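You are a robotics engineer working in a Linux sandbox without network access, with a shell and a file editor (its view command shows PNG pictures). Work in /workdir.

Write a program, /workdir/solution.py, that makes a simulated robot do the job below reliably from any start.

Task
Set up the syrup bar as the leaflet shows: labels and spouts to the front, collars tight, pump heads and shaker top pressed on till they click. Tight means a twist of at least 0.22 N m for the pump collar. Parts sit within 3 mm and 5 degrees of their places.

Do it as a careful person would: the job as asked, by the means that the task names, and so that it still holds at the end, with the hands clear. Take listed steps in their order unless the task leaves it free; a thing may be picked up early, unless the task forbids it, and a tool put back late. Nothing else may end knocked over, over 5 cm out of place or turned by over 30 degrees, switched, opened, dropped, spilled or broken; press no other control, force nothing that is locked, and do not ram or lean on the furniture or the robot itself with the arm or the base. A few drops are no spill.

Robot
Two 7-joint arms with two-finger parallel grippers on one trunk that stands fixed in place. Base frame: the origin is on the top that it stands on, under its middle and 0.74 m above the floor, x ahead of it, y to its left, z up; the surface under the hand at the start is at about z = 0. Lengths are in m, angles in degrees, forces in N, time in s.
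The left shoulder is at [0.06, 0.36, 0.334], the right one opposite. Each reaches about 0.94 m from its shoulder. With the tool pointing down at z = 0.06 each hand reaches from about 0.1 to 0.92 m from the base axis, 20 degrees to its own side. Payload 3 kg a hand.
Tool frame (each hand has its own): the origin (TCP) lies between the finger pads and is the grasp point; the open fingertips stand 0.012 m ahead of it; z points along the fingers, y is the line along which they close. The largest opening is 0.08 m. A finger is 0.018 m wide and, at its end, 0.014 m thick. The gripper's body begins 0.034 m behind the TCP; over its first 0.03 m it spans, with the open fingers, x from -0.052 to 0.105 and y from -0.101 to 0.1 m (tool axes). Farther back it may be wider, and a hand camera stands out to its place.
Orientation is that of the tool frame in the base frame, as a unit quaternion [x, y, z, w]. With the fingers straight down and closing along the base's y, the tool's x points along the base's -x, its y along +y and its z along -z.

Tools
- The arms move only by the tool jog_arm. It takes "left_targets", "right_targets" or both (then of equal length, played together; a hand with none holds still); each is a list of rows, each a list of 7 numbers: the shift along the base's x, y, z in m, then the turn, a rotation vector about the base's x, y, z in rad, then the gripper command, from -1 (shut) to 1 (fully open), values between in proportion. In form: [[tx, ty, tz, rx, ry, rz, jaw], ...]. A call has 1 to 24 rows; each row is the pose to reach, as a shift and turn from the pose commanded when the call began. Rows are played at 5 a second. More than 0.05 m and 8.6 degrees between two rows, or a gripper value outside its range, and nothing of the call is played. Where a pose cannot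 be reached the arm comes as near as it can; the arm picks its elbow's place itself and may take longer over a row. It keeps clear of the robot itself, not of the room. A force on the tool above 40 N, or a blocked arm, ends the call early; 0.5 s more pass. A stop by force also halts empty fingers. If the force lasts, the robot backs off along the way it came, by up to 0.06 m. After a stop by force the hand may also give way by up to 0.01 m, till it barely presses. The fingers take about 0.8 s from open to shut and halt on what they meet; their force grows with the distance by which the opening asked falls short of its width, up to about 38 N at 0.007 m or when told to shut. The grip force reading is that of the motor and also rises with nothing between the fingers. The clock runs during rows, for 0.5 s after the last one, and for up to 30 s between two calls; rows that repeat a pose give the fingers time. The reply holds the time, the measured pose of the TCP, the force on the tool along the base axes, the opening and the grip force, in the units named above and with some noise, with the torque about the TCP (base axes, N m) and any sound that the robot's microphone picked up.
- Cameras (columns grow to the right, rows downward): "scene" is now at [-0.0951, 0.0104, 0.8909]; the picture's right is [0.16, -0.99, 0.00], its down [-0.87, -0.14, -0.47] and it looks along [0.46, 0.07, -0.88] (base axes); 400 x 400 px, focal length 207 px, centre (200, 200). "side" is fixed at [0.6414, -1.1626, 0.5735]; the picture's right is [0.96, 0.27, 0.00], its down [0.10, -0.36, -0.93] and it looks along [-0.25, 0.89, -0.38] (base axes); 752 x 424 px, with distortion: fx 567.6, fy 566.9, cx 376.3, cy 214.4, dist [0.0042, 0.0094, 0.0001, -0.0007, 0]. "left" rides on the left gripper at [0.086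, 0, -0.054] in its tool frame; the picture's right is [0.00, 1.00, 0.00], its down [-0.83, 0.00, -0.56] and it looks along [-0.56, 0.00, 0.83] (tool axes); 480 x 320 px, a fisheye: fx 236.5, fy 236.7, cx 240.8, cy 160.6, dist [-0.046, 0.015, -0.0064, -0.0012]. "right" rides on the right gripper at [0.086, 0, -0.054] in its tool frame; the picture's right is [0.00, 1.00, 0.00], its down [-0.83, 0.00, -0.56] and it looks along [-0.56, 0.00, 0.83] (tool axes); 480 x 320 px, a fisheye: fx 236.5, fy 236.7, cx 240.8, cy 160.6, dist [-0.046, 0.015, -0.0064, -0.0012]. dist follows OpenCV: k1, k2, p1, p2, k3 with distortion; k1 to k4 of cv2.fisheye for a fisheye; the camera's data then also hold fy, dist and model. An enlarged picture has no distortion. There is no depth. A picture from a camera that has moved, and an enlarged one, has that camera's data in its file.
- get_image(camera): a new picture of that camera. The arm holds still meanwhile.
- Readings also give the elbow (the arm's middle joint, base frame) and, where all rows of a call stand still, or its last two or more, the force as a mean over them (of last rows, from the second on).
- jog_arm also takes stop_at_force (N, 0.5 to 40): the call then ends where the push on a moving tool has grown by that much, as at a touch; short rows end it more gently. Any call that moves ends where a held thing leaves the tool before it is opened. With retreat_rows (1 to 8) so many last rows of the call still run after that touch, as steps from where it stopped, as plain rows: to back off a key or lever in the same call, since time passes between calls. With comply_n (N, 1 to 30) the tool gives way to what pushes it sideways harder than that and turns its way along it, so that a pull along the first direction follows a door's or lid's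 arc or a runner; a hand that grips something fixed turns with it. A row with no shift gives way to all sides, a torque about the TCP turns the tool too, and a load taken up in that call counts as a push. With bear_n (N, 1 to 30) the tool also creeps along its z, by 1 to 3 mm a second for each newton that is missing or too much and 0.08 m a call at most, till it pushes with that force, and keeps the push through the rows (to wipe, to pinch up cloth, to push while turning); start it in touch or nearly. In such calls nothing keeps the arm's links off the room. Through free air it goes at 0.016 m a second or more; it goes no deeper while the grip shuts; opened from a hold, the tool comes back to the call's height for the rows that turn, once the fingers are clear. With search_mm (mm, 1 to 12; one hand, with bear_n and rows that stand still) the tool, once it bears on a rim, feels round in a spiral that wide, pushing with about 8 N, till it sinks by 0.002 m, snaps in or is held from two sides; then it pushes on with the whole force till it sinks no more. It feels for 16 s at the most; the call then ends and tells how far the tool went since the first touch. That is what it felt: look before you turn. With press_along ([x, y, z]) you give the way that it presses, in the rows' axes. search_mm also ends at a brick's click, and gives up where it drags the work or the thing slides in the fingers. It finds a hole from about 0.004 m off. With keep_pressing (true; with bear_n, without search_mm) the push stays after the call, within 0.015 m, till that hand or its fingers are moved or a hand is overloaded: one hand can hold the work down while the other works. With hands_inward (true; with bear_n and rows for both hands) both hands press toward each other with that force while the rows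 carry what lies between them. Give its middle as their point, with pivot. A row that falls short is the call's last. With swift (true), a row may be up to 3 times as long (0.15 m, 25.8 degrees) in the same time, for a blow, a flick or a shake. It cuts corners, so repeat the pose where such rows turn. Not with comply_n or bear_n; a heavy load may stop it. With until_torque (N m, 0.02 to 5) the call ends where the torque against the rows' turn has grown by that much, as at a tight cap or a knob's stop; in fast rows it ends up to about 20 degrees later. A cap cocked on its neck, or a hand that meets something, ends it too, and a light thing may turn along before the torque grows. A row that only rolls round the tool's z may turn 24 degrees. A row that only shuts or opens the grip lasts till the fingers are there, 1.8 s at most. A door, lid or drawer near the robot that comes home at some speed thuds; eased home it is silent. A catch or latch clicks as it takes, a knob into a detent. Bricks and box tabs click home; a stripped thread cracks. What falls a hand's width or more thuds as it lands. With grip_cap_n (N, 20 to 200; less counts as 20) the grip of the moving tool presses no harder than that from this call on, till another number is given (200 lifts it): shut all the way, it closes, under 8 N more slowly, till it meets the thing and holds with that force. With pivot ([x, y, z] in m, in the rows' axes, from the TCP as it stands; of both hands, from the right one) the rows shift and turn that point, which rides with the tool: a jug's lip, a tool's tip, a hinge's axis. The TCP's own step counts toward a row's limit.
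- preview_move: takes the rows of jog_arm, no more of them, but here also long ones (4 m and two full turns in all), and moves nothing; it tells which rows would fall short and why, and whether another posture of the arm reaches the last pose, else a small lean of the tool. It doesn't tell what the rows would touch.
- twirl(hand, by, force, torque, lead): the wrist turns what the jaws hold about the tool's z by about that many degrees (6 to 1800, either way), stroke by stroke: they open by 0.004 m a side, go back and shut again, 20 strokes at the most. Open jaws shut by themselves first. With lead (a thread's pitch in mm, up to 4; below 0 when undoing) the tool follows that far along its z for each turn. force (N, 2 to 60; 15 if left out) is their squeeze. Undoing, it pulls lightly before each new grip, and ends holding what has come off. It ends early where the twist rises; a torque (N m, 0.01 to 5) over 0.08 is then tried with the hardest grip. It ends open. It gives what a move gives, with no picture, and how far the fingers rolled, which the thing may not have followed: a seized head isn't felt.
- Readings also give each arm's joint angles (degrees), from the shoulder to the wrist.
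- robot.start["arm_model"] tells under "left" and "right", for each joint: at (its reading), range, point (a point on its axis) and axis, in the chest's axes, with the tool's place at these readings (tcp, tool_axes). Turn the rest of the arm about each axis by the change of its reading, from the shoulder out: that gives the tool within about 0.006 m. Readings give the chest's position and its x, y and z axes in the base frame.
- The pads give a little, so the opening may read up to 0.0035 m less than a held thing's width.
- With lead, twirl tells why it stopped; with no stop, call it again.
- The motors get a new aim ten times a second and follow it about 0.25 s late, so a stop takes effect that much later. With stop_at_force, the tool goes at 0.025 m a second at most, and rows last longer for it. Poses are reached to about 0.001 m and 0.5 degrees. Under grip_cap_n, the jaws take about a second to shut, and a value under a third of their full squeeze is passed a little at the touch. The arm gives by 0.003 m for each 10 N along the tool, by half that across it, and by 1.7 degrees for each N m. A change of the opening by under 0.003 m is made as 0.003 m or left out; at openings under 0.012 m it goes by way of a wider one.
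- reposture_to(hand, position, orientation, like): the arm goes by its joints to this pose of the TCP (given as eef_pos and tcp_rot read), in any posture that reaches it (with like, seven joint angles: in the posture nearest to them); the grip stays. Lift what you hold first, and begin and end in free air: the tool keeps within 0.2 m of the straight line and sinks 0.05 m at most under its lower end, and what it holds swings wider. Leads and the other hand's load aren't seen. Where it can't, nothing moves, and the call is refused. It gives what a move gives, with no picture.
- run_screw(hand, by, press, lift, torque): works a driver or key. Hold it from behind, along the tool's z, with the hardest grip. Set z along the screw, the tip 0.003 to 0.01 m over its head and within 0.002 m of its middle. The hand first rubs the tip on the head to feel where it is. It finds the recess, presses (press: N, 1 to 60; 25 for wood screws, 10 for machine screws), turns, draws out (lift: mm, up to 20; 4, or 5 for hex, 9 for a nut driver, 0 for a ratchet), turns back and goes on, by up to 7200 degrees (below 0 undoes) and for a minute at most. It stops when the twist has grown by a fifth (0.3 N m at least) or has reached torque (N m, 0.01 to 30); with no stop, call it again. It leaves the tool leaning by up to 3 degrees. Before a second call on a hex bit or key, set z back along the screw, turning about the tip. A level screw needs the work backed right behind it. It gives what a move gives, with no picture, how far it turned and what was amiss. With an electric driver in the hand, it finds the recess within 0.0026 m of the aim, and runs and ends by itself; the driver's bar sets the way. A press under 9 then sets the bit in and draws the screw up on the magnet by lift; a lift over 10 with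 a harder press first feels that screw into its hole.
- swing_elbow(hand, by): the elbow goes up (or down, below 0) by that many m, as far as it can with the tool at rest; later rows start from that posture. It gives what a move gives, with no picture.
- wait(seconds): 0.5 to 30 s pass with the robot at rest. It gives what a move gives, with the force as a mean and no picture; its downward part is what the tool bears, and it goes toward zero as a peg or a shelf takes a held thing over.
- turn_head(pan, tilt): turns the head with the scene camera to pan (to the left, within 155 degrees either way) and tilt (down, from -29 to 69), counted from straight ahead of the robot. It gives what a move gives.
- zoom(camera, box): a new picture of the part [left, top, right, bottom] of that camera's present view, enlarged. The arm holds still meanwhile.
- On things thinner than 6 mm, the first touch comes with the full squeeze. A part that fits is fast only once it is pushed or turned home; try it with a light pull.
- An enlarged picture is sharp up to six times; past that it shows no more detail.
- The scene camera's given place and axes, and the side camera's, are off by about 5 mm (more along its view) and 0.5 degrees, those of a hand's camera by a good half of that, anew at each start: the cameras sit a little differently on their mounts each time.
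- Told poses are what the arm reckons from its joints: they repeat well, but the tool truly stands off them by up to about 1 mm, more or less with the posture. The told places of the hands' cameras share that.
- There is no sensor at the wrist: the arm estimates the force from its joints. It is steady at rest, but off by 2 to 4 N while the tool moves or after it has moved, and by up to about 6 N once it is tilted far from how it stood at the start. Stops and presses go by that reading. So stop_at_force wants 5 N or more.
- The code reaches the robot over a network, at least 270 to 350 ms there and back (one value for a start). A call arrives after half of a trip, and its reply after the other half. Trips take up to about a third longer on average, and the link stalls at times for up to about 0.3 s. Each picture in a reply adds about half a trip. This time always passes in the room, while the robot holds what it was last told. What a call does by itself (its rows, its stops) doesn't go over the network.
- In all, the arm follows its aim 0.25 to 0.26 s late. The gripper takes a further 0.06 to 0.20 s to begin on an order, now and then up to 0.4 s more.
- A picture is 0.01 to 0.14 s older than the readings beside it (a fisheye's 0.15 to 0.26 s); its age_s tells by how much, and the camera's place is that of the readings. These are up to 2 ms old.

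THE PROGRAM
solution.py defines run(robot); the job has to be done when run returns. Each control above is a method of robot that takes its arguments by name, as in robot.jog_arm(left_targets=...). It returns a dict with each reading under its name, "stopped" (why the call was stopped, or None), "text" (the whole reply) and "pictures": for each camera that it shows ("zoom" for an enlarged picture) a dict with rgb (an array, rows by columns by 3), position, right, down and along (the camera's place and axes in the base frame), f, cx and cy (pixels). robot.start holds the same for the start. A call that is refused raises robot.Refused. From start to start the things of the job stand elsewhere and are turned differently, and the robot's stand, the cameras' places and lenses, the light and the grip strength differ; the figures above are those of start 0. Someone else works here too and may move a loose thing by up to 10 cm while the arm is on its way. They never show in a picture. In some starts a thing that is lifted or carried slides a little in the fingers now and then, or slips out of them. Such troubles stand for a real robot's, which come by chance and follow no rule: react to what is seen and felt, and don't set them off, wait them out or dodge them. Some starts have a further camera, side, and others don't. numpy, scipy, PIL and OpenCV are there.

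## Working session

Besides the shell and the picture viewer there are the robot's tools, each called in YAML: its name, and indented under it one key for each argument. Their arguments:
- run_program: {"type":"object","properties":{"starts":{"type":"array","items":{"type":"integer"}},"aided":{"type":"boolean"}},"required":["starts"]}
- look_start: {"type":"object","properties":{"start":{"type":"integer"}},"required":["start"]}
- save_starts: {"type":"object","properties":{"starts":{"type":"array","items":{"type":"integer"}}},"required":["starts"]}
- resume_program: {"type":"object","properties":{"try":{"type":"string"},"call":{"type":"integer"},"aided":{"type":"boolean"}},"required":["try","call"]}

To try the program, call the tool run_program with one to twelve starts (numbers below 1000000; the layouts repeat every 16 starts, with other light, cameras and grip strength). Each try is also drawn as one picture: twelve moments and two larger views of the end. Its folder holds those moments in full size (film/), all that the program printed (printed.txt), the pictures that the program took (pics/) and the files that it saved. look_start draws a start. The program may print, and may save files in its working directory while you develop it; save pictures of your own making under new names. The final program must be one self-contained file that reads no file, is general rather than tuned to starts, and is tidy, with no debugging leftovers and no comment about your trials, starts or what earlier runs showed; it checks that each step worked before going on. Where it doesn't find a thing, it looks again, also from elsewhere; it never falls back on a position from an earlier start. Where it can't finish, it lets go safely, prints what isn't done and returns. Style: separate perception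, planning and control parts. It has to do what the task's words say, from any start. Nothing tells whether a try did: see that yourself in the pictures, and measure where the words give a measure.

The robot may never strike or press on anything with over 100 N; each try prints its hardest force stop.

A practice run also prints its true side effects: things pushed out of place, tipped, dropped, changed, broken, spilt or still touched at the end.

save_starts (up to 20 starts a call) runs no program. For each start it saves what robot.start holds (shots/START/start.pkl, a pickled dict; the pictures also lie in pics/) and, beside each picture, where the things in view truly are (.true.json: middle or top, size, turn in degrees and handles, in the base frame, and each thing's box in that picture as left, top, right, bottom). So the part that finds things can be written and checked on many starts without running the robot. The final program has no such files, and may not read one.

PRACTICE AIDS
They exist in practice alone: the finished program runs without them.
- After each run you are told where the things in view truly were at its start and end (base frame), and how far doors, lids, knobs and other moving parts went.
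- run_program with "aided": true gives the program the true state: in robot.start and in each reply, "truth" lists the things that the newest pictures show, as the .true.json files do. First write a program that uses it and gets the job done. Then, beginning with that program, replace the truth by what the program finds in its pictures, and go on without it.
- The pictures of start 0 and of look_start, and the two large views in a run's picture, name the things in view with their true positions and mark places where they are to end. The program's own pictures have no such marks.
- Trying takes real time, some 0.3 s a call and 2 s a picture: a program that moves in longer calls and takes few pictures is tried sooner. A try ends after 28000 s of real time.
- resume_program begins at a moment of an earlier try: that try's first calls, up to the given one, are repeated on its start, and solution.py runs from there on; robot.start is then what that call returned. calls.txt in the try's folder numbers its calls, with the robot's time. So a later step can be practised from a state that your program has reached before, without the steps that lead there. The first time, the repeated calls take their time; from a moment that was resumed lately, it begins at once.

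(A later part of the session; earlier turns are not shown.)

View /workdir/v/a.png

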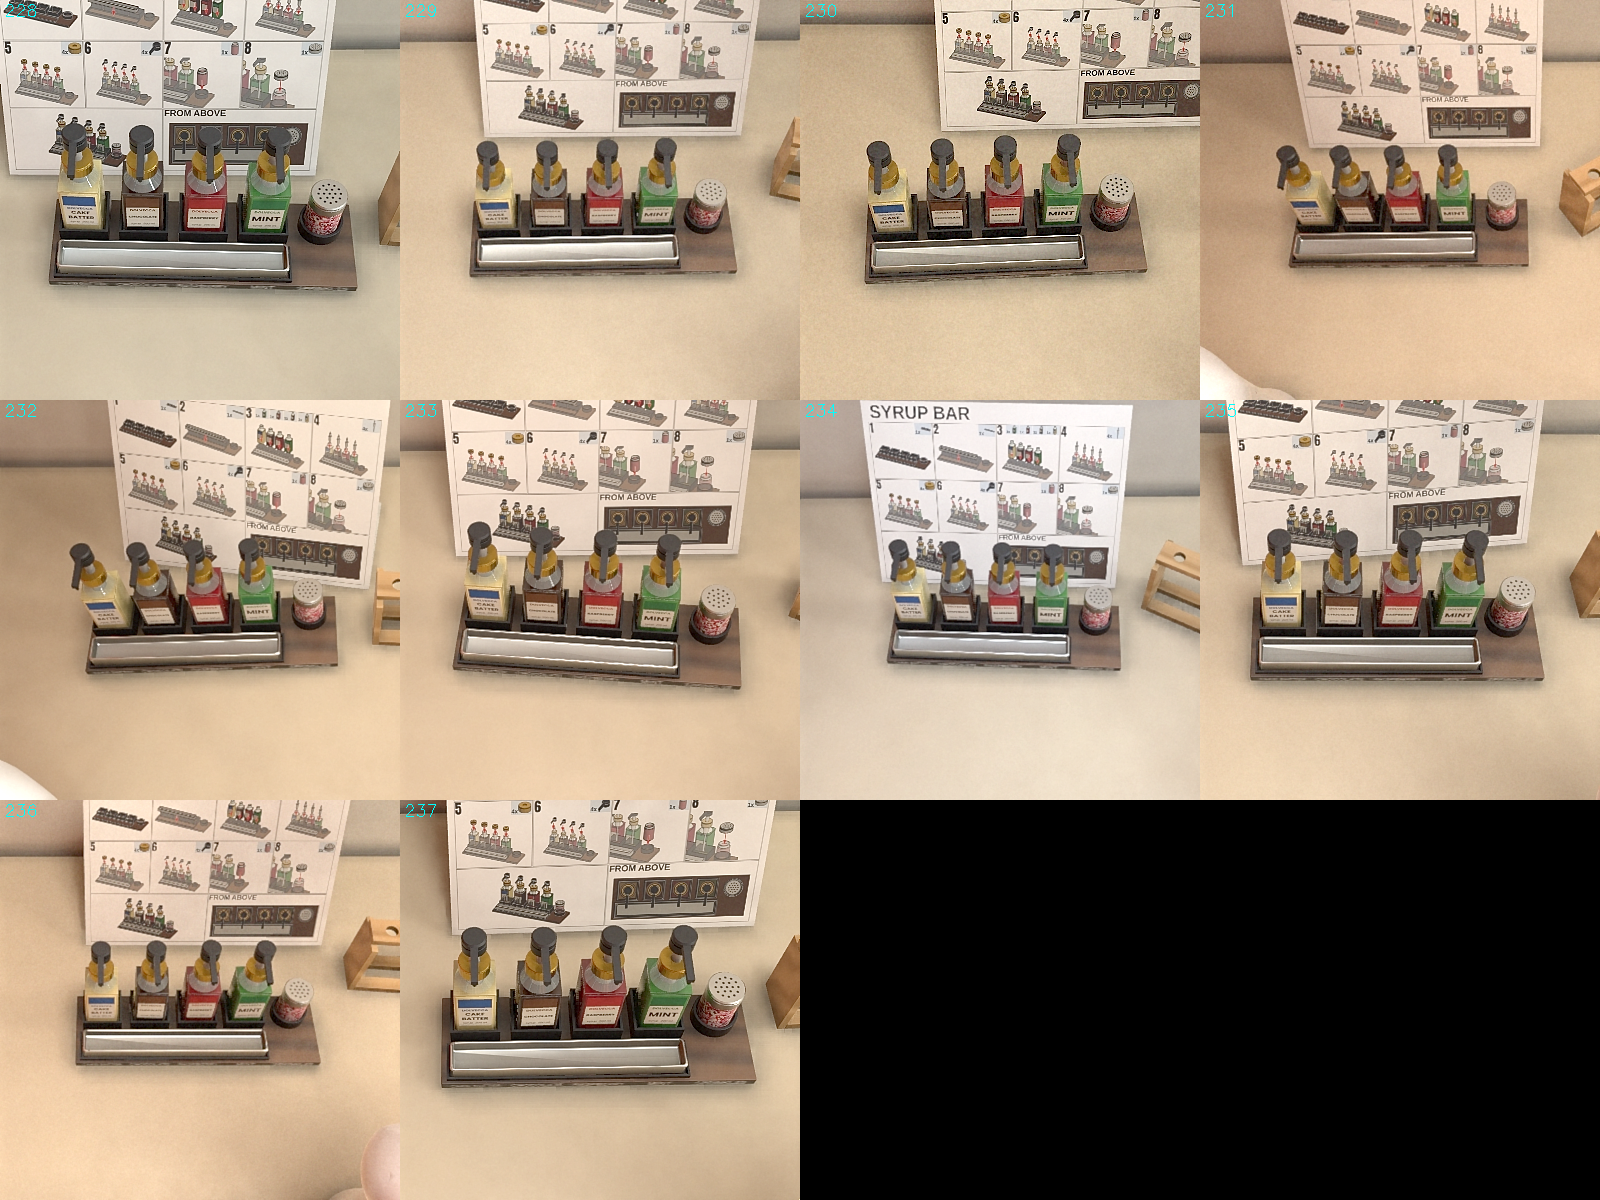

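```bash
cd /workdir && cat dev/p3_plan.py
```

```text
# ======================================================================================================
# Planning, part 1: kinematics, clearance, postures and ways
# ======================================================================================================

# Modified Denavit-Hartenberg rows (a, d, cos alpha, sin alpha) of the arm, and the tool on its last link.
LINKS = [(0, 0.333, 1, 0), (0, 0, 0, -1), (0, 0.316, 0, 1), (0.0825, 0, 0, 1), (-0.0825, 0.384, 0, -1),
         (0, 0, 0, 1), (0.088, 0, 0, 1)]
TOOL_ON_WRIST = pose((0, 0, 0.207), turn("z", np.pi))
EASY_POSTURE = np.array([0, 0, 0, -120, 0, 120, 0]) * DEG
STRETCHED, WRIST_RESERVE = -42 * DEG, 8 * DEG
JOINT_WEIGHTS = np.array([1.0, 1.5, 1.0, 1.5, 1.0, 1.0, 0.4])

# Balls (link, x, y, z, radius) that cover the right arm; link 8 is the tool. The first ones stay round the shoulder.
SHOULDER_BALLS = 8
ARM_BALLS = np.array([
    (0, 0, 0, 0.05, 0.085), (0, -0.08, 0, 0.04, 0.08),
    (1, 0, -0.065, 0, 0.064), (1, 0, -0.03, -0.05, 0.062), (1, 0, 0, -0.12, 0.06), (1, 0, 0, -0.19, 0.06),
    (2, 0, 0, 0.065, 0.064), (2, 0, -0.05, 0.03, 0.062), (2, 0, -0.12, 0, 0.06), (2, 0, -0.18, 0, 0.06),
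    (3, 0, 0, -0.09, 0.06), (3, 0.035, 0.02, -0.045, 0.058), (3, 0.0825, 0.055, 0, 0.057),
    (4, 0, 0, 0.055, 0.057), (4, -0.045, 0.04, 0.025, 0.058), (4, -0.0825, 0.09, 0, 0.06),
    (5, 0, 0, -0.23, 0.06), (5, 0, 0.03, -0.18, 0.055), (5, 0, 0.07, -0.13, 0.04), (5, 0, 0.085, -0.07, 0.042),
    (5, 0, 0.075, 0, 0.056),
    (6, 0, 0, -0.005, 0.056), (6, 0.088, 0.035, 0, 0.05), (6, 0.088, -0.015, 0, 0.05),
    (7, 0, 0, 0.07, 0.048), (8, 0, -0.058, -0.122, 0.032), (8, 0, 0.058, -0.122, 0.032)])
HAND_BALLS = np.array(
    [(8, 0, y, z, 0.025) for y in np.linspace(-0.079, 0.079, 7) for z in (-0.057, -0.078)]
    + [(8, -0.036, y, z, 0.017) for y in (-0.02, 0, 0.02) for z in (-0.056, -0.08)]
    + [(8, 0.088, 0, -0.056, 0.021), (8, 0.06, 0, -0.075, 0.014), (8, 0.035, 0, -0.09, 0.016)])
FINGER_BALLS = np.array([(8, 0, 0.007, 0.003, 0.01), (8, 0, 0.01, -0.011, 0.011), (8, 0, 0.013, -0.026, 0.013)])
ARM_MARGIN, HAND_MARGIN, POST_MARGIN, JOINT_MARGIN = 0.008, 0.002, 0.01, 4 * DEG
WIDE_BERTH, NARROW_BERTH = 0.035, 0.015

HEAD_POST = [cylinder(0.058, (0, 0.09)), box((-0.115, 0.075), (-0.03, 0.03), (0.085, 0.12)),
             Solid(pose((-0.095, 0, 0.39), turn("y", -17.5 * DEG)), (0, 0, 0.3), 0.028),
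             Solid(pose((-0.15, 0, 0.8), turn("y", 10 * DEG)), (0, 0, 0.18), 0.07)]


def link_pose(i, angle):
    a, d, ca, sa = LINKS[i]
    c, s = np.cos(angle), np.sin(angle)
    T = np.zeros(np.shape(angle) + (4, 4))
    T[..., 0, 0], T[..., 0, 1], T[..., 0, 3] = c, -s, a
    T[..., 1, 0], T[..., 1, 1], T[..., 1, 2], T[..., 1, 3] = s * ca, c * ca, -sa, -d * sa
    T[..., 2, 0], T[..., 2, 1], T[..., 2, 2], T[..., 2, 3] = s * sa, c * sa, ca, d * ca
    T[..., 3, 3] = 1
    return T


class Arm:
    """Kinematics of one arm; the left one is the mirror image of the right. Postures are rows of seven angles in the
    convention of LINKS."""

    def __init__(self, hand, model):
        side = -1 if hand == "left" else 1
        self.hand = hand
        self.sign = np.array([side, 1, side, -1, side, -1, side])
        self.mirror = np.array([(1, side, 1)] + [(1, side, 1), (1, 1, side)] * 3 + [(1, side, 1), (1, 1, 1)])
        self.zero = np.array([0, 0, 0, 0, 0, np.pi, 0])
        self.base = pose((*model["point"][0][:2], 0.001))
        self.low, self.high = np.sort(self.from_readings(np.array(model["range"]).T), axis=0)
        self.high[5] -= WRIST_RESERVE

    def from_readings(self, readings):
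        return np.radians(readings) * self.sign + self.zero

    def to_readings(self, q):
        return np.degrees((q - self.zero) * self.sign)

    def frames(self, q):
        chain = [np.broadcast_to(self.base, q.shape[:-1] + (4, 4))]
        for i in range(7):
            chain.append(chain[-1] @ link_pose(i, q[..., i]))
        return np.stack(chain + [chain[-1] @ TOOL_ON_WRIST], -3)

    def tool(self, q):
        return self.frames(q)[..., 8, :, :]

    @staticmethod
    def jacobian(frames):
        axes = frames[..., 1:8, :3, 2]
        levers = frames[..., 8:, :3, 3] - frames[..., 1:8, :3, 3]
        return np.swapaxes(np.concatenate([np.cross(axes, levers), axes], -1), -1, -2)

    def joint_room(self, q):
        return np.minimum(q - self.low, self.high - q).min(-1)

    def postures(self, T, spacing=14 * DEG):
        """Postures that put the tool at T, in closed form for a sweep of the last joint."""
        q7 = np.linspace(self.low[6], self.high[6], 329)
        wrist = inverse(self.base) @ T @ inverse(TOOL_ON_WRIST) @ np.linalg.inv(link_pose(6, q7))
        shoulder = np.einsum("nji,nj->ni", wrist[:, :3, :3], [0, 0, LINKS[0][1]] - wrist[:, :3, 3])
        offset, upper, fore = LINKS[3][0], LINKS[2][1], LINKS[4][1]
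        a, b = np.hypot(offset, upper), np.hypot(offset, fore)
        bend = (a * a + b * b - (shoulder ** 2).sum(1)) / (2 * a * b)
        q4 = np.arccos(np.clip(bend, -1, 1)) - np.pi - np.arctan(offset / upper) - np.arctan(offset / fore)
        seen = np.linalg.inv(link_pose(3, q4) @ link_pose(4, 0 * q4)) @ [0, 0, -upper, 1]
        slant = seen[:, 2] / np.hypot(shoulder[:, 0], shoulder[:, 1])
        found = []
        for branch in (1, -1):
            q6 = np.arctan2(shoulder[:, 0], shoulder[:, 1]) + branch * np.arccos(np.clip(slant, -1, 1))
            w = np.einsum("nij,nj->ni", link_pose(5, q6)[:, :3, :3], shoulder)
            q5 = np.arctan2(seen[:, 1], seen[:, 0]) - np.arctan2(w[:, 1], w[:, 0])
            R = wrist[:, :3, :3] @ np.swapaxes((link_pose(3, q4) @ link_pose(4, q5) @ link_pose(5, q6))[:, :3, :3], 1, 2)
            for k in (1, -1):
                q = np.stack([np.arctan2(k * R[:, 1, 2], k * R[:, 0, 2]), k * np.arccos(np.clip(R[:, 2, 2], -1, 1)),
                              np.arctan2(k * R[:, 2, 1], -k * R[:, 2, 0]), q4, q5, q6, q7], 1)
                found.append(q[(np.abs(bend) < 1) & (np.abs(slant) < 1)])
        q = (np.concatenate(found) - self.low) % (2 * np.pi) + self.low
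        q = q[self.joint_room(q) > JOINT_MARGIN]
        travelled = np.cumsum(np.linalg.norm(np.diff(q, axis=0, prepend=q[:1]), axis=1))
        return q[np.unique(travelled // spacing, return_index=True)[1]]

    def step_to(self, q, T):
        """One least-motion step of postures q toward the tool pose T, and how far off they were."""
        frames = self.frames(q)
        tool = frames[..., 8, :, :]
        error = np.concatenate([T[..., :3, 3] - tool[..., :3, 3],
                                np.cross(tool[..., :3, :3], T[..., :3, :3], axis=-2).sum(-1) / 2], -1)
        J = self.jacobian(frames)
        Jt = np.swapaxes(J, -1, -2)
        step = (Jt @ np.linalg.solve(J @ Jt + 1e-5 * np.eye(6), error[..., None]))[..., 0]
        return q + step, np.linalg.norm(error * [1, 1, 1, 0.2, 0.2, 0.2], axis=-1)

    def follow(self, q, poses):
        """The postures (steps, n, 7) that straight moves through `poses` lead to, and which ones keep up."""
        trail, keeps_up = [q], np.ones(len(q), bool)
        for A, B in zip(poses, poses[1:]):
            shift, spin = B[:3, 3] - A[:3, 3], rotation_between(A, B)
            count = int(max(np.linalg.norm(shift) / 0.03, np.linalg.norm(spin) / (10 * DEG))) + 1
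            for t in np.arange(1, count + 1) / count:
                T = pose(A[:3, 3] + t * shift, Rotation.from_rotvec(t * spin).as_matrix() @ A[:3, :3])
                q, error = self.step_to(self.step_to(q, T)[0], T)
                keeps_up &= (error < 0.005) & (np.abs(q - trail[-1]).max(-1) < 25 * DEG)
                trail.append(q)
        return np.array(trail), keeps_up

    def balls(self, q, table):
        links = table[:, 0].astype(int)
        frames = self.frames(q)[..., links, :3, :]
        return (frames[..., :3] @ (table[:, 1:4] * self.mirror[links])[..., None])[..., 0] + frames[..., 3]


class Space:
    """What one arm, with its opening and load, has to keep clear of, and how far the load may lean on its way."""

    def __init__(self, arm, solids, other_arm, other_q, opening=0.08, load=(), max_lean=np.pi):
        fingers = FINGER_BALLS + [0, 0, opening / 2, 0, 0]
        self.arm, self.solids, self.max_lean = arm, list(solids), max_lean
        self.table = np.vstack([ARM_BALLS, HAND_BALLS, fingers, fingers * [1, 1, -1, 1, 1], np.reshape(load, (-1, 5))])
        self.radii = self.table[:, 4]
        self.margins = np.zeros(len(self.table))
        self.margins[:len(ARM_BALLS) + len(HAND_BALLS)] = HAND_MARGIN
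        self.margins[:len(ARM_BALLS)] = ARM_MARGIN
        self.moving = np.arange(len(self.table)) >= SHOULDER_BALLS
        self.feet = np.array([apply(base, ARM_BALLS[0, 1:4]) for base in (arm.base, other_arm.base)])
        other = np.vstack([ARM_BALLS, HAND_BALLS[::3], [(8, 0, y, -0.012, 0.03) for y in (-0.04, 0.04)]])
        self.other_centres, self.other_radii = other_arm.balls(other_q, other), self._guarded(other, 0.026)

    @staticmethod
    def _guarded(table, margin=0.02):
        """The radii within which the robot does not let its moving parts come near these balls."""
        return table[:, 4] + np.where((table[:, 0] <= 1) & (np.abs(table[:, 2]) < 0.01), 0.023, margin)

    def clearances(self, q):
        """The least room, beyond the margins, of the arm's links and of the hand with its load."""
        centres = self.arm.balls(q, self.table).astype(np.float32)
        links = self.table[:, 0]
        room = distances(self.solids, centres).min(-1) - self.margins
        robot = np.minimum(distances(HEAD_POST, centres).min(-1) - POST_MARGIN, self._gaps(centres, self.other_centres, self.other_radii))
        for near, far in ((links <= 1, links >= 5), (links == 2, links >= 5), (links == 3, links >= 8)):
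            gaps = self._gaps(centres[..., far, :], centres[..., near, :], self._guarded(self.table[near]))
            robot[..., far] = np.minimum(robot[..., far], gaps)
        room = np.minimum(room, robot) - self.radii
        return room[..., self.moving & (links < 7)].min(-1), room[..., links >= 7].min(-1)

    @staticmethod
    def _gaps(points, centres, radii):
        squares = ((points ** 2).sum(-1)[..., None] + (centres ** 2).sum(-1)[..., None, :]
                   - 2 * points @ np.swapaxes(centres, -1, -2))
        return (np.sqrt(np.maximum(squares, 0)) - radii).min(-1)

    def rate(self, q, poses):
        """A cost for each start posture of going straight through `poses`; infinite where it can't."""
        trail, keeps_up = self.arm.follow(q, poses)
        joints = self.arm.joint_room(trail).min(0)
        cost = np.full(len(q), np.inf)
        ok = np.flatnonzero(keeps_up & (joints > JOINT_MARGIN) & (trail[..., 3].max(0) < STRETCHED))
        if len(ok):
            trail = trail[:, ok]
            links, hand = (room.min(0) for room in self.clearances(trail))
            agility = np.linalg.svd(self.arm.jacobian(self.arm.frames(trail[[0, -1]])), compute_uv=False)[..., -1].min(0)
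            feet = (self._gaps(self.arm.balls(trail, HAND_BALLS), self.feet, ARM_BALLS[0, 4]) - HAND_BALLS[:, 4]).min((0, 2))
            value = (250 * np.clip(0.036 - feet, 0, 1)
                     + 3 * np.clip(1 - links / 0.06, 0, 1) ** 2 + 2 * np.clip(1 - hand / 0.02, 0, 1) ** 2
                     + 3 * np.clip(1 - joints[ok] / (25 * DEG), 0, 1) ** 2 + 3 * np.clip(1 - agility / 0.1, 0, 1) ** 2
                     + 0.25 * (((trail[0] - EASY_POSTURE) * [0.6, 0.7, 1, 0.3, 1.2, 0.5, 0.5]) ** 2).sum(-1))
            cost[ok] = np.where((links > 0) & (hand > 0) & (agility > 0.025), value, np.inf)
        return cost

    def allows(self, q, poses):
        return bool(np.isfinite(self.rate(q[None], poses)[0]))

    def best_postures(self, poses, near=None):
        """(cost, start posture) for going straight through `poses`, the best first."""
        q = self.arm.postures(poses[0])
        if len(q):
            q = q[np.minimum(*self.clearances(q)) > 0]
        if not len(q):
            return []
        cost = self.rate(q, poses)
        if near is not None:
            cost = cost + 0.15 * np.abs(q - near).max(-1)
        return [(cost[i], q[i]) for i in np.argsort(cost) if np.isfinite(cost[i])]

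    def leg_is_free(self, start, goal, margin):
        """Whether a straight move of the joints is clear and keeps the tool near its line and its lean."""
        t = np.linspace(0, 1, int(np.abs(goal - start).max() / (2.5 * DEG)) + 3)[:, None]
        q = start + t * (goal - start)
        tools = self.arm.tool(q)
        points = tools[:, :3, 3]
        line = unit(points[-1] - points[0])
        along = np.clip((points - points[0]) @ line, 0, np.linalg.norm(points[-1] - points[0]))
        gravity = tools[:, 2, :3]
        if (np.linalg.norm(points - points[0] - along[:, None] * line, axis=1).max() > 0.15
                or points[:, 2].min() < min(points[0, 2], points[-1, 2]) - 0.035
                or (gravity @ gravity[0]).min() < np.cos(self.max_lean)):
            return False
        ramp = np.minimum(t, 1 - t)[:, 0] * np.abs(goal - start).max() / (20 * DEG)
        for room, wanted, gain in zip(self.clearances(q), (0.015, margin), (0.008, margin)):
            at_ends = np.where(t[:, 0] < 0.5, room[0], room[-1])
            if (room < np.minimum(wanted, at_ends - 0.002 + gain * ramp)).any():
                return False
        return True

    def _above(self, q):
        """The posture q, and those that a free move straight up from it leads to."""
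        found = [q]
        for rise in (0.06, 0.13, 0.2):
            T = self.arm.tool(q)
            trail, keeps_up = self.arm.follow(q[None], [T, raised(T, rise)])
            if keeps_up[0] and self.arm.joint_room(trail[-1, 0]) > JOINT_MARGIN and self.leg_is_free(q, trail[-1, 0], 0.0):
                found.append(trail[-1, 0])
        return found

    def _milestones(self, start, goal, count, spread):
        """Postures in free air about the line from start to goal, with the wrist bent so that a load stays upright."""
        chance = np.random.default_rng(count)
        t = np.clip(chance.uniform(-0.1, 1.1, (count, 1)), 0, 1)
        q = start + t * (goal - start) + chance.normal(0, spread, (count, 7)) * chance.uniform(0.2, 1, (count, 1)) / JOINT_WEIGHTS ** 0.5
        up = unit(np.hstack([1 - t, t]) @ self.arm.tool(np.array([start, goal]))[:, 2, :3])
        for _ in range(5):
            frames = self.arm.frames(q)
            error = np.cross((frames[:, 8, :3, :3] @ up[..., None])[..., 0], UP)
            q[:, 4:6] += np.clip((np.linalg.pinv(np.swapaxes(frames[:, 5:7, :2, 2], 1, 2)) @ error[:, :2, None])[..., 0], -0.5, 0.5)
        q = q[(np.linalg.norm(error, axis=1) < 0.02) & (self.arm.joint_room(q) > JOINT_MARGIN)]
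        links, hand = self.clearances(q)
        return q[(links > 0.02) & (hand > NARROW_BERTH + 0.005)]

    def _route(self, nodes):
        """The shortest free chain of near postures from the first node to the second, or None."""
        lengths, others = cKDTree(nodes * JOINT_WEIGHTS).query(nodes * JOINT_WEIGHTS, min(16, len(nodes)))
        crowding = 1 + 2 * np.clip(1 - np.minimum(*self.clearances(nodes)) / 0.06, 0, 1)
        graph = csr_matrix(((lengths * crowding[:, None] + 1e-6).ravel(), others.ravel(), np.arange(len(nodes) + 1) * others.shape[1]))
        graph, checked = graph.maximum(graph.T), set()
        for _ in range(120):
            costs, after = dijkstra(graph, indices=1, return_predecessors=True)
            if costs[0] > 1e5:
                return None
            chain = [0]
            while chain[-1] != 1:
                chain.append(after[chain[-1]])
            legs = set(zip(chain, chain[1:])) - checked
            blocked = [(i, j) for i, j in legs if not self.leg_is_free(nodes[i], nodes[j], NARROW_BERTH)]
            if not blocked:
                return nodes[chain]
            checked |= legs
            for i, j in blocked:
                graph[i, j] = graph[j, i] = 1e6
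        return None

    def _straightened(self, chain):
        way, here = [], 0
        while here < len(chain) - 1:
            here = next((k for k in range(len(chain) - 1, here + 1, -1) if self.leg_is_free(chain[here], chain[k], WIDE_BERTH)), here + 1)
            way.append(chain[here])
        return way

    def way(self, start, goal):
        """Postures to pass through from start to goal by straight moves of the joints, or None."""
        if self.leg_is_free(start, goal, WIDE_BERTH):
            return [goal]
        starts, goals = self._above(start), self._above(goal)
        for i, j in sorted(np.ndindex(len(starts), len(goals)), key=sum)[1:]:
            if self.leg_is_free(starts[i], goals[j], WIDE_BERTH):
                return [starts[i]] * (i > 0) + [goals[j]] + [goal] * (j > 0)
        for count, spread in ((600, 0.4), (3000, 0.7)):
            milestones = self._milestones(starts[-1], goals[-1], count, spread)
            chain = self._route(np.vstack([start, goal, *starts[1:], *goals[1:], milestones]))
            if chain is not None:
                return self._straightened(chain)
        return None


def arm_shadow(arm, q, last_link=8):
    """Solids that stand for the arm, up to a link, where it hides things from a camera."""
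    table = np.vstack([ARM_BALLS, HAND_BALLS[::2]])
    table = table[table[:, 0] <= last_link]
    return [cylinder(radius, span(centre[2], 0.6 * radius), *centre[:2]) for centre, radius in zip(arm.balls(q, table), table[:, 4])]
```

```bash
cd /workdir && cat dev/p3b_grasp.py
```

```text
# ======================================================================================================
# Planning, part 2: the room, the places of the parts, and which hand takes what and how
# ======================================================================================================

STANDOFF, MOST_TILT, ELBOW_ROOM = 0.07, 67 * DEG, 0.16
SPINS = np.arange(0, 360, 30) * DEG
TILTS = tuple(np.radians([0, -15, 15, -30, 27, -45]))
PARKS = {hand: [np.array([swing, -10, 0, -50, 0, 60, 0]) * DEG for swing in swings]
         for hand, swings in (("left", (-25, -30, 15, 0)), ("right", (0, 35, -15)))}


@dataclass(eq=False)
class Thing:
    """`signs` tells for the faces of a flask seen so far how much each looks like its label; `carrier` is the thing
    that this one sits in or on. One that `fell` may lie any way up."""
    shape: Shape
    pose: np.ndarray
    signs: dict = field(default_factory=dict)
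    carrier: "Thing" = None
    put_by: bool = False
    placed: bool = False
    fell: bool = False

    @property
    def bottom(self):
        """The lowest thing of the pile that this one is in."""
        return self.carrier.bottom if self.carrier else self


class Room:
    """The table's area between the walls, the things on it, those that are not where they were, and the height up
    to which unknown things may stand."""

    def __init__(self):
        self.area, self.things, self.lost, self.unknown_height = WHOLE_AREA.copy(), [], [], 0.0

    def bulk(self, without=()):
        return [solid for thing in self.things if thing not in without for solid in moved(thing.shape.bulk, thing.pose)]

    def blockers(self, without=()):
        return [solid for thing in self.things if thing not in without for solid in moved(thing.shape.opaque, thing.pose)]

    def solids(self, without=()):
        far, left = self.area[:, 1]
        return [box((-1, 2), (-2, 2), (-1, self.unknown_height)), box((far, 2), (-2, 2), (-1, 3)),
                box((-1, 2), (left, 2), (-1, 3))] + self.bulk(without)

    def all(self, shape):
        return [thing for thing in self.things if thing.shape.kind is shape]

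    def has_room_for(self, shape, T):
        return ((apply(T, shape.points)[:, :2] < self.area[:, 1] - 0.005).all()
                and distances(self.bulk(), T[:3, 3] + 0.01 * UP).min() > min(shape.radius, 0.014))

    def pile(self, thing):
        """The thing with all that it carries."""
        return [thing] + [part for rider in self.things + self.lost if rider.carrier is thing for part in self.pile(rider)]

    def move(self, thing, T):
        change = T @ inverse(thing.pose)
        for part in self.pile(thing):
            part.pose = change @ part.pose

    def lose(self, thing):
        pile = self.pile(thing)
        self.lost += [part for part in pile if part in self.things]
        self.things = [part for part in self.things if part not in pile]

    def add(self, shape, T):
        """Enters a thing that has been found; a lost one comes back with what it carried."""
        thing = next((thing for thing in self.lost if thing.shape.kind is shape.kind), None)
        if thing is None:
            thing = Thing(shape, T)
            self.things += [thing] + [Thing(PUMP, T @ upright(x, 0, RACKED_Z), carrier=thing) for x in RACK_HOLES if shape is RACK]
            return thing
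        if shape is RACK and T[:3, 0] @ thing.pose[:3, 0] < 0:
            T = T @ upright(0, 0, 0, np.pi)
        self.move(thing, T)
        thing.shape = shape
        self.things += self.pile(thing)
        self.lost = [part for part in self.lost if part not in self.things]
        return thing


@dataclass(eq=False)
class Site:
    """The place of a part: `seat` in the frame of the part at the site `base`. It meets that part `entry` above its
    seat, a light push brings it down to `rest`, and both are measured with it held at each of the heights `looks`.
    A part is `fast` once it has clicked or is tight."""
    name: str
    shape: Shape
    base: "Site" = None
    seat: tuple = (0, 0, 0)
    entry: float = 0.0
    looks: tuple = ()
    rest: float = 0.0
    thing: Thing = None
    fast: bool = False
    done: bool = False

    @property
    def stand(self):
        return self.base.stand if self.base else self.thing

    @property
    def pose(self):
        return upright(*apply(self.base.thing.pose, self.seat), yaw_of(self.stand.pose))

    def take(self, thing):
        self.thing, thing.carrier, thing.placed = thing, self.base.thing, True

    def vacate(self):
        self.thing.carrier, self.thing.placed, self.thing.fell = None, False, True
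        self.thing, self.fast, self.done = None, False, False

    def twist(self, thing):
        """By how much the part has to be turned to face the front."""
        return wrap(yaw_of(self.pose) - yaw_of(thing.pose))

    @property
    def caught(self):
        """The height below which the part can't be standing on the rim, even if it has slid in the fingers."""
        return max(self.rest + 0.002, self.entry - 0.008)

    @property
    def targets(self):
        """The poses that are right for the part."""
        return turned_poses([self.pose]) if HOLDS[self.shape].round else [self.pose]


def leaflet_steps(stand):
    """The sites in the order of the leaflet."""
    base = Site("stand", STAND, thing=stand)
    trough = Site("drip trough", TROUGH, base, (TROUGH_X, TROUGH_Y, FLOOR_Z), 0.006, (0.035, 0.01))
    flasks = [Site(shape.name, shape, base, (x, POCKET_Y, FLOOR_Z), 0.028, (0.058, 0.033)) for shape, x in zip(FLASKS, POCKET_X)]
    pumps = [Site(f"pump of the {flask.name}", PUMP, flask, (0, 0, 0.019), 0.028, (0.145, 0.048)) for flask in flasks]
    collars = [Site(f"collar of the {pump.base.name}", COLLAR, pump, (0, 0, COLLAR_Z), 0.028, (0.088,), 0.0145) for pump in pumps]
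    heads = [Site(f"head of the {pump.base.name}", HEAD, pump, (0, 0, 0.145), 0.011, (0.045,), 0.0075) for pump in pumps]
    shaker = Site("sprinkle shaker", SHAKER, base, (RING_X, POCKET_Y, FLOOR_Z), 0.02, (0.05,))
    return [trough, *flasks, *pumps, *collars, *heads, shaker, Site("shaker top", TOP, shaker, (0, 0, 0.0575), 0.01, (0.05,), 0.004)]


@dataclass(eq=False)
class Hold:
    """How a shape is gripped. The fingertips reach down to `floor` in its frame, at the place `at`, where it is `width`
    wide; leaning fingers may stay `short` of that place. The hand may have any of the `headings` and `tilts` on it, and
    it is the same after any of the turns `spins`. Jaws that come turned by one of the `skews` turn the thing into line
    as they close. It is clear of its old place after rising by `lift`, and may lean by `max_lean` on its way."""
    floor: float
    width: float
    opening: float
    headings: tuple = (0.0,)
    spins: tuple = tuple(SPINS)
    tilts: tuple = TILTS
    skews: tuple = (0.0,)
    at: tuple = (0.0, 0.0)
    short: float = 0.0
    lift: float = 0.04
    max_lean: float = 50 * DEG

    @property
    def round(self):
        return len(self.spins) > 2

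    def fits(self, width):
        """Whether jaws that are shut down to this width hold the thing."""
        return max(self.width / 2, self.width - 0.005) < width < self.width + 0.004

    def grips(self, tilt):
        """Poses of the tool in the thing's frame."""
        height = self.floor + 0.012 * np.cos(tilt) + 0.009 * abs(np.sin(tilt))
        return [upright(*self.at, height, heading) @ tool_pose((-self.short * np.sign(tilt), 0, 0), 0, tilt) for heading in self.headings]


HOLDS = {
    TROUGH: Hold(0.008, 0.0015, 0.018, (0.0, np.pi), (0.0, np.pi), at=(0.0, -0.0192), lift=0.06),
    PUMP: Hold(0.1195, 0.012, 0.03, lift=0.14),
    COLLAR: Hold(0.003, 0.0368, 0.054, tilts=(0.0,)),
    HEAD: Hold(0.002, 0.028, 0.046, tuple(np.radians([90, -90, 70, 110, -70, -110, 55, 125, -55, -125])), (0.0,)),
    SHAKER: Hold(0.032, 0.044, 0.062, max_lean=12 * DEG),
    TOP: Hold(0.002, 0.0464, 0.064),
    **{flask: Hold(0.116, 0.028, 0.05, tuple(SPINS), (0.0,), lift=0.06, max_lean=10 * DEG) for flask in FLASKS}}

# Holds for things that stand close to the robot's body or to other things. All but the trough's serve only to put them by.
MAKESHIFTS = {
    TROUGH: [replace(HOLDS[TROUGH], at=(x, -0.0192)) for x in (-0.05, 0.05)],
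    COLLAR: [replace(HOLDS[COLLAR], tilts=TILTS[1:]), replace(HOLDS[COLLAR], floor=0.0015, tilts=TILTS[4:], short=0.01)],
    HEAD: [Hold(0.004, 0.069, 0.08, (0.0, np.pi), (0.0,), at=(0.0, -0.0205)),
           Hold(0.006, 0.008, 0.03, HOLDS[HEAD].headings[:2], (0.0,), TILTS + (-50 * DEG,), (0.0, 15 * DEG, -15 * DEG), (0.0, -0.049))],
    TOP: [replace(HOLDS[TOP], tilts=TILTS[4:], short=0.008)]}


def lying_hold(shape, x, floor, width=None, lift=0.04):
    """A hold across a fallen part, with the hand leaning so far that it can turn the part up close to the table."""
    low, high = shape.points[:, 1].min(), shape.points[:, 1].max()
    width = width or high - low
    return Hold(floor, width, min(width + 0.018, 0.08), (0.0, np.pi), (0.0,) if shape.symmetry else tuple(SPINS),
                tuple(np.radians([0, 15, 25, 30, -15, -30, -45, -60])), at=(x, (low + high) / 2), lift=lift, max_lean=np.pi)


LYING_HOLDS = {PUMP: (-0.039, 0.002, 0.012, 0.14), SHAKER: (-0.012, 0.008), COLLAR: (-0.004, 0.004), TOP: (-0.003, 0.004),
               HEAD: (-0.0035, 0.0015), **{flask: (-0.03, 0.018) for flask in FLASKS}}
HOLDS.update({shape: lying_hold(shape, *LYING_HOLDS[kind]) for kind, shapes in FALLEN.items() for shape in shapes})
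MAKESHIFTS.update({shape: [Hold(0.003, np.ptp(shape.points[:, 0]), 0.046, HOLDS[HEAD].headings[:2], (0.0,))]
                   for shape in FALLEN[HEAD] + FALLEN[COLLAR][:1] + FALLEN[TOP][:1]})
MAKESHIFTS[LYING_PUMP] = [replace(HOLDS[LYING_PUMP], at=(x, 0.0), width=width, opening=0.036 + 1.5 * width,
                                  skews=tuple(np.radians([0, 25, -25, 50, -50]))) for x, width in ((0.0, 0.018), (0.055, 0.006))]
MAKESHIFTS[LYING_PUMP].append(Hold(0.0228, 0.0015, 0.016, HOLDS[HEAD].headings[:2], (0.0,), at=(-0.0157, 0.0), lift=0.14, max_lean=np.pi))


@dataclass
class Load:
    """A thing in a hand, with its pose `held` in the tool's frame and the pose `source` that it was taken from. After
    so many `tries` at a site it is put by. Once `jolted`, it may have swung between the pads."""
    thing: Thing
    hold: Hold
    held: np.ndarray
    source: np.ndarray = None
    tries: int = 2
    jolted: bool = False

    @property
    def grip(self):
        return inverse(self.held)

    def balls(self):
        """Balls on the tool that cover the thing."""
        rows = []
        for solid in moved(self.thing.shape.bulk, self.held):
            half = np.add(solid.half, (solid.radius, solid.radius, 0))
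            axis = half.argmax()
            radius = max(0.008, solid.radius if solid.radius and axis == 2 else np.linalg.norm(np.delete(half, axis)))
            end = max(0.0, half[axis] - 0.6 * radius)
            rows += [(8, *apply(solid.frame, along * np.eye(3)[axis]), radius) for along in np.linspace(-end, end, int(1.5 * end / radius) + 2)]
        return np.array(rows)


def turned_poses(poses):
    return [T @ upright(0, 0, 0, spin) for T in poses for spin in SPINS]


def view_pose(point, heading, tilt, distance):
    """The tool pose from which the hand camera looks straight at the point."""
    tool = tool_pose((0, 0, 0), heading, tilt)
    return shifted(tool, point - apply(tool @ CAMERA_ON_TOOL, distance * UP))


@dataclass
class Reach:
    """A hand goes along `path` from `posture`, while the other arm rests at `park`, within `space`."""
    cost: float
    hand: str
    path: list
    posture: np.ndarray
    park: np.ndarray
    space: Space


def cheapest_first(reaches):
    return sorted(reaches, key=lambda reach: reach.cost)


class Planner:
    """Chooses hands, grips and postures. `body` tells how the arms stand now; reaches like the `failed` ones are shunned."""

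    def __init__(self, body, room):
        self.body, self.room, self.failed = body, room, []

    def space(self, hand, other_posture, without=(), **load):
        arms = self.body.arms
        return Space(arms[hand], self.room.solids(without), arms[OTHER[hand]], other_posture, **load)

    def parks(self, hand):
        """The postures high above the table in which an arm can rest clear of the walls."""
        space = self.space(hand, PARKS[OTHER[hand]][0])
        return [q for q in PARKS[hand] if min(space.clearances(q)) > 0.005] or PARKS[hand][:1]

    def reaches(self, hand, paths, opening=0.08, without=(), near=None):
        """The ways of going along any of the paths, the best first."""
        near = self.body.posture(hand) if near is None else near
        crowded = any(apart(path[0], self.body.arms[OTHER[hand]].base) < 0.35 for path in paths[:1])
        found = []
        for rank, park in enumerate(self.parks(OTHER[hand])[:3] if crowded else PARKS[OTHER[hand]][:1]):
            space = self.space(hand, park, without, opening=opening)
            for path in paths:
                handicap = 0.5 * (rank > 0) + 3 * sum(old.hand == hand and np.abs(old.path[0] - path[0]).max() < 0.1 for old in self.failed)
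                found += [Reach(cost + handicap, hand, path, q, park, space) for cost, q in space.best_postures(path, near)[:2]]
            if any(reach.cost < 2.2 for reach in found):
                break
        return cheapest_first(found)

    def change_cost(self, hand):
        """What it costs to use this hand if the other one has to be parked first."""
        return 0.8 * (not any(self.body.is_at(OTHER[hand], park) for park in PARKS[OTHER[hand]]))

    def views(self, point, headings, distance, hands=HANDS, without=(), tilts=TILTS[:5]):
        """Reaches from which a hand camera has a free view of the point, the best first."""
        found, blockers = [], self.room.blockers(without)
        for tilt in tilts:
            if any(reach.cost < 1.5 + 3 * abs(tilt) for reach in found):
                continue
            tools = [view_pose(point, heading, tilt, distance) for heading in headings]
            paths = [[T] for T in tools if not hidden(point[None], (T @ CAMERA_ON_TOOL)[:3, 3], blockers)[0]]
            for hand in hands if paths else ():
                for reach in self.reaches(hand, paths):
                    shadow = arm_shadow(self.body.arms[hand], reach.posture, 5) + arm_shadow(self.body.arms[OTHER[hand]], reach.park)
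                    if not hidden(point[None], (reach.path[0] @ CAMERA_ON_TOOL)[:3, 3], shadow)[0]:
                        found.append(replace(reach, cost=reach.cost + 3 * abs(tilt) + self.change_cost(hand)))
        return cheapest_first(found)

    def pickings(self, hand, load):
        grasps = [load.thing.pose @ upright(0, 0, 0, spin) @ load.grip for spin in load.hold.spins]
        grasps = [pose(T[:3, 3], turn("z", skew) @ T[:3, :3]) for T in grasps for skew in load.hold.skews]
        return self.reaches(hand, [[backed(T, STANDOFF), T, raised(T, load.hold.lift)] for T in grasps], load.hold.opening)

    def placings(self, hand, load, targets, height, near=None):
        grasps = [T for T in (target @ load.grip for target in targets) if T[2, 2] < -np.cos(MOST_TILT)]
        without = [load.thing] + (self.room.all(PUMP) if load.thing.shape is COLLAR else [])
        return self.reaches(hand, [[raised(T, height), T, backed(T, STANDOFF)] for T in grasps], load.hold.opening, without, near)

    def carrying(self, hand, other_posture, load):
        return self.space(hand, other_posture, [load.thing], opening=load.hold.width, load=load.balls(), max_lean=load.hold.max_lean)

    def connects(self, load, picking, placing):
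        lifted = self.body.arms[picking.hand].follow(picking.posture[None], picking.path)[0][-1, 0]
        return self.carrying(picking.hand, placing.park, load).way(lifted, placing.posture) is not None

    def choices(self, thing, holds):
        """(handicap, hand, load) for each way of holding the thing, the most natural first."""
        found = []
        for hold in holds:
            for tilt in hold.tilts:
                for rank, grip in enumerate(hold.grips(tilt)):
                    awkwardness = (4 * (abs(tilt) + max(hold.skews)) + 0.2 * (rank // 2) * (thing.shape is HEAD)
                                   + 1.5 * (hold.at != holds[0].at or hold.short > 0))
                    found += [(awkwardness + self.change_cost(hand), hand, Load(thing, hold, inverse(grip))) for hand in HANDS]
        return sorted(found, key=lambda choice: choice[0])

    def transfer(self, thing, holds, targets, height, limit=np.inf):
        """The best (load, pickings) that cost less than `limit` for taking the thing to one of the target poses, or None."""
        best = None
        for handicap, hand, load in self.choices(thing, holds):
            picks = self.pickings(hand, load) if handicap + 1 < limit else []
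            if picks and handicap + picks[0].cost < limit:
                for place in self.placings(hand, load, targets, height, picks[0].posture)[:3]:
                    cost = handicap + picks[0].cost + place.cost
                    if cost < limit and self.connects(load, picks[0], place):
                        best, limit = (load, picks), cost
        return best

    def within_reach(self, thing, holds):
        return any(self.pickings(hand, load) for _, hand, load in self.choices(thing, holds))

    def free_spots(self, thing, shape, shunned):
        """Upright poses where the thing can stand in this shape, the roomiest first: for a pump in its rack, else on the
        bare table between the arms and well away from the solids `shunned`."""
        if shape is PUMP:
            holes = [rack.pose @ upright(x, 0, RACKED_Z) for rack in self.room.all(RACK) for x in RACK_HOLES]
            return [T for T in holes if all(apart(T, pump.pose) > 0.02 for pump in self.room.all(PUMP) if pump is not thing)]
        points = lattice(np.arange(0.18, 0.56, 0.02), self.room.area[1, 1] - np.arange(0.16, 1.15, 0.02), [0.01])
        bases = [cylinder(0.2, (0, 0.3), *arm.base[:2, 3]) for arm in self.body.arms.values()]
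        room = distances(self.room.bulk([thing]) + bases, points).min(1) - shape.radius
        merit = np.minimum(room, 0.07) - 0.06 * np.linalg.norm(points[:, :2] - (0.3, 0), axis=1)
        spots = []
        for k in np.argsort(-merit):
            if room[k] > 0.02 and all(np.linalg.norm(points[k, :2] - spot[:2, 3]) > 0.07 for spot in spots):
                spots.append(upright(*points[k, :2]))
        return [spot for spot in spots if not shunned or distances(shunned, spot[:3, 3]).min() > ELBOW_ROOM]

    def rests(self, thing, shunned=()):
        """For each of the best free spots, the poses in which the thing can be put by there. A fallen part is turned up
        for choice, or else laid elsewhere with its foot away from the robot."""
        fallen = isinstance(thing.shape, Fallen)
        for spot in self.free_spots(thing, thing.shape.righted, shunned)[:5] if fallen else ():
            yield [T @ thing.shape.risen for T in turned_poses([spot])]
        for spot in [spot for spot in self.free_spots(thing, thing.shape, shunned) if not fallen or apart(spot, thing.pose) > 0.04][:3]:
            yield [T for T in turned_poses([spot]) if not fallen or T[:3, 0] @ unit(spot[:3, 3]) > 0.6]
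```

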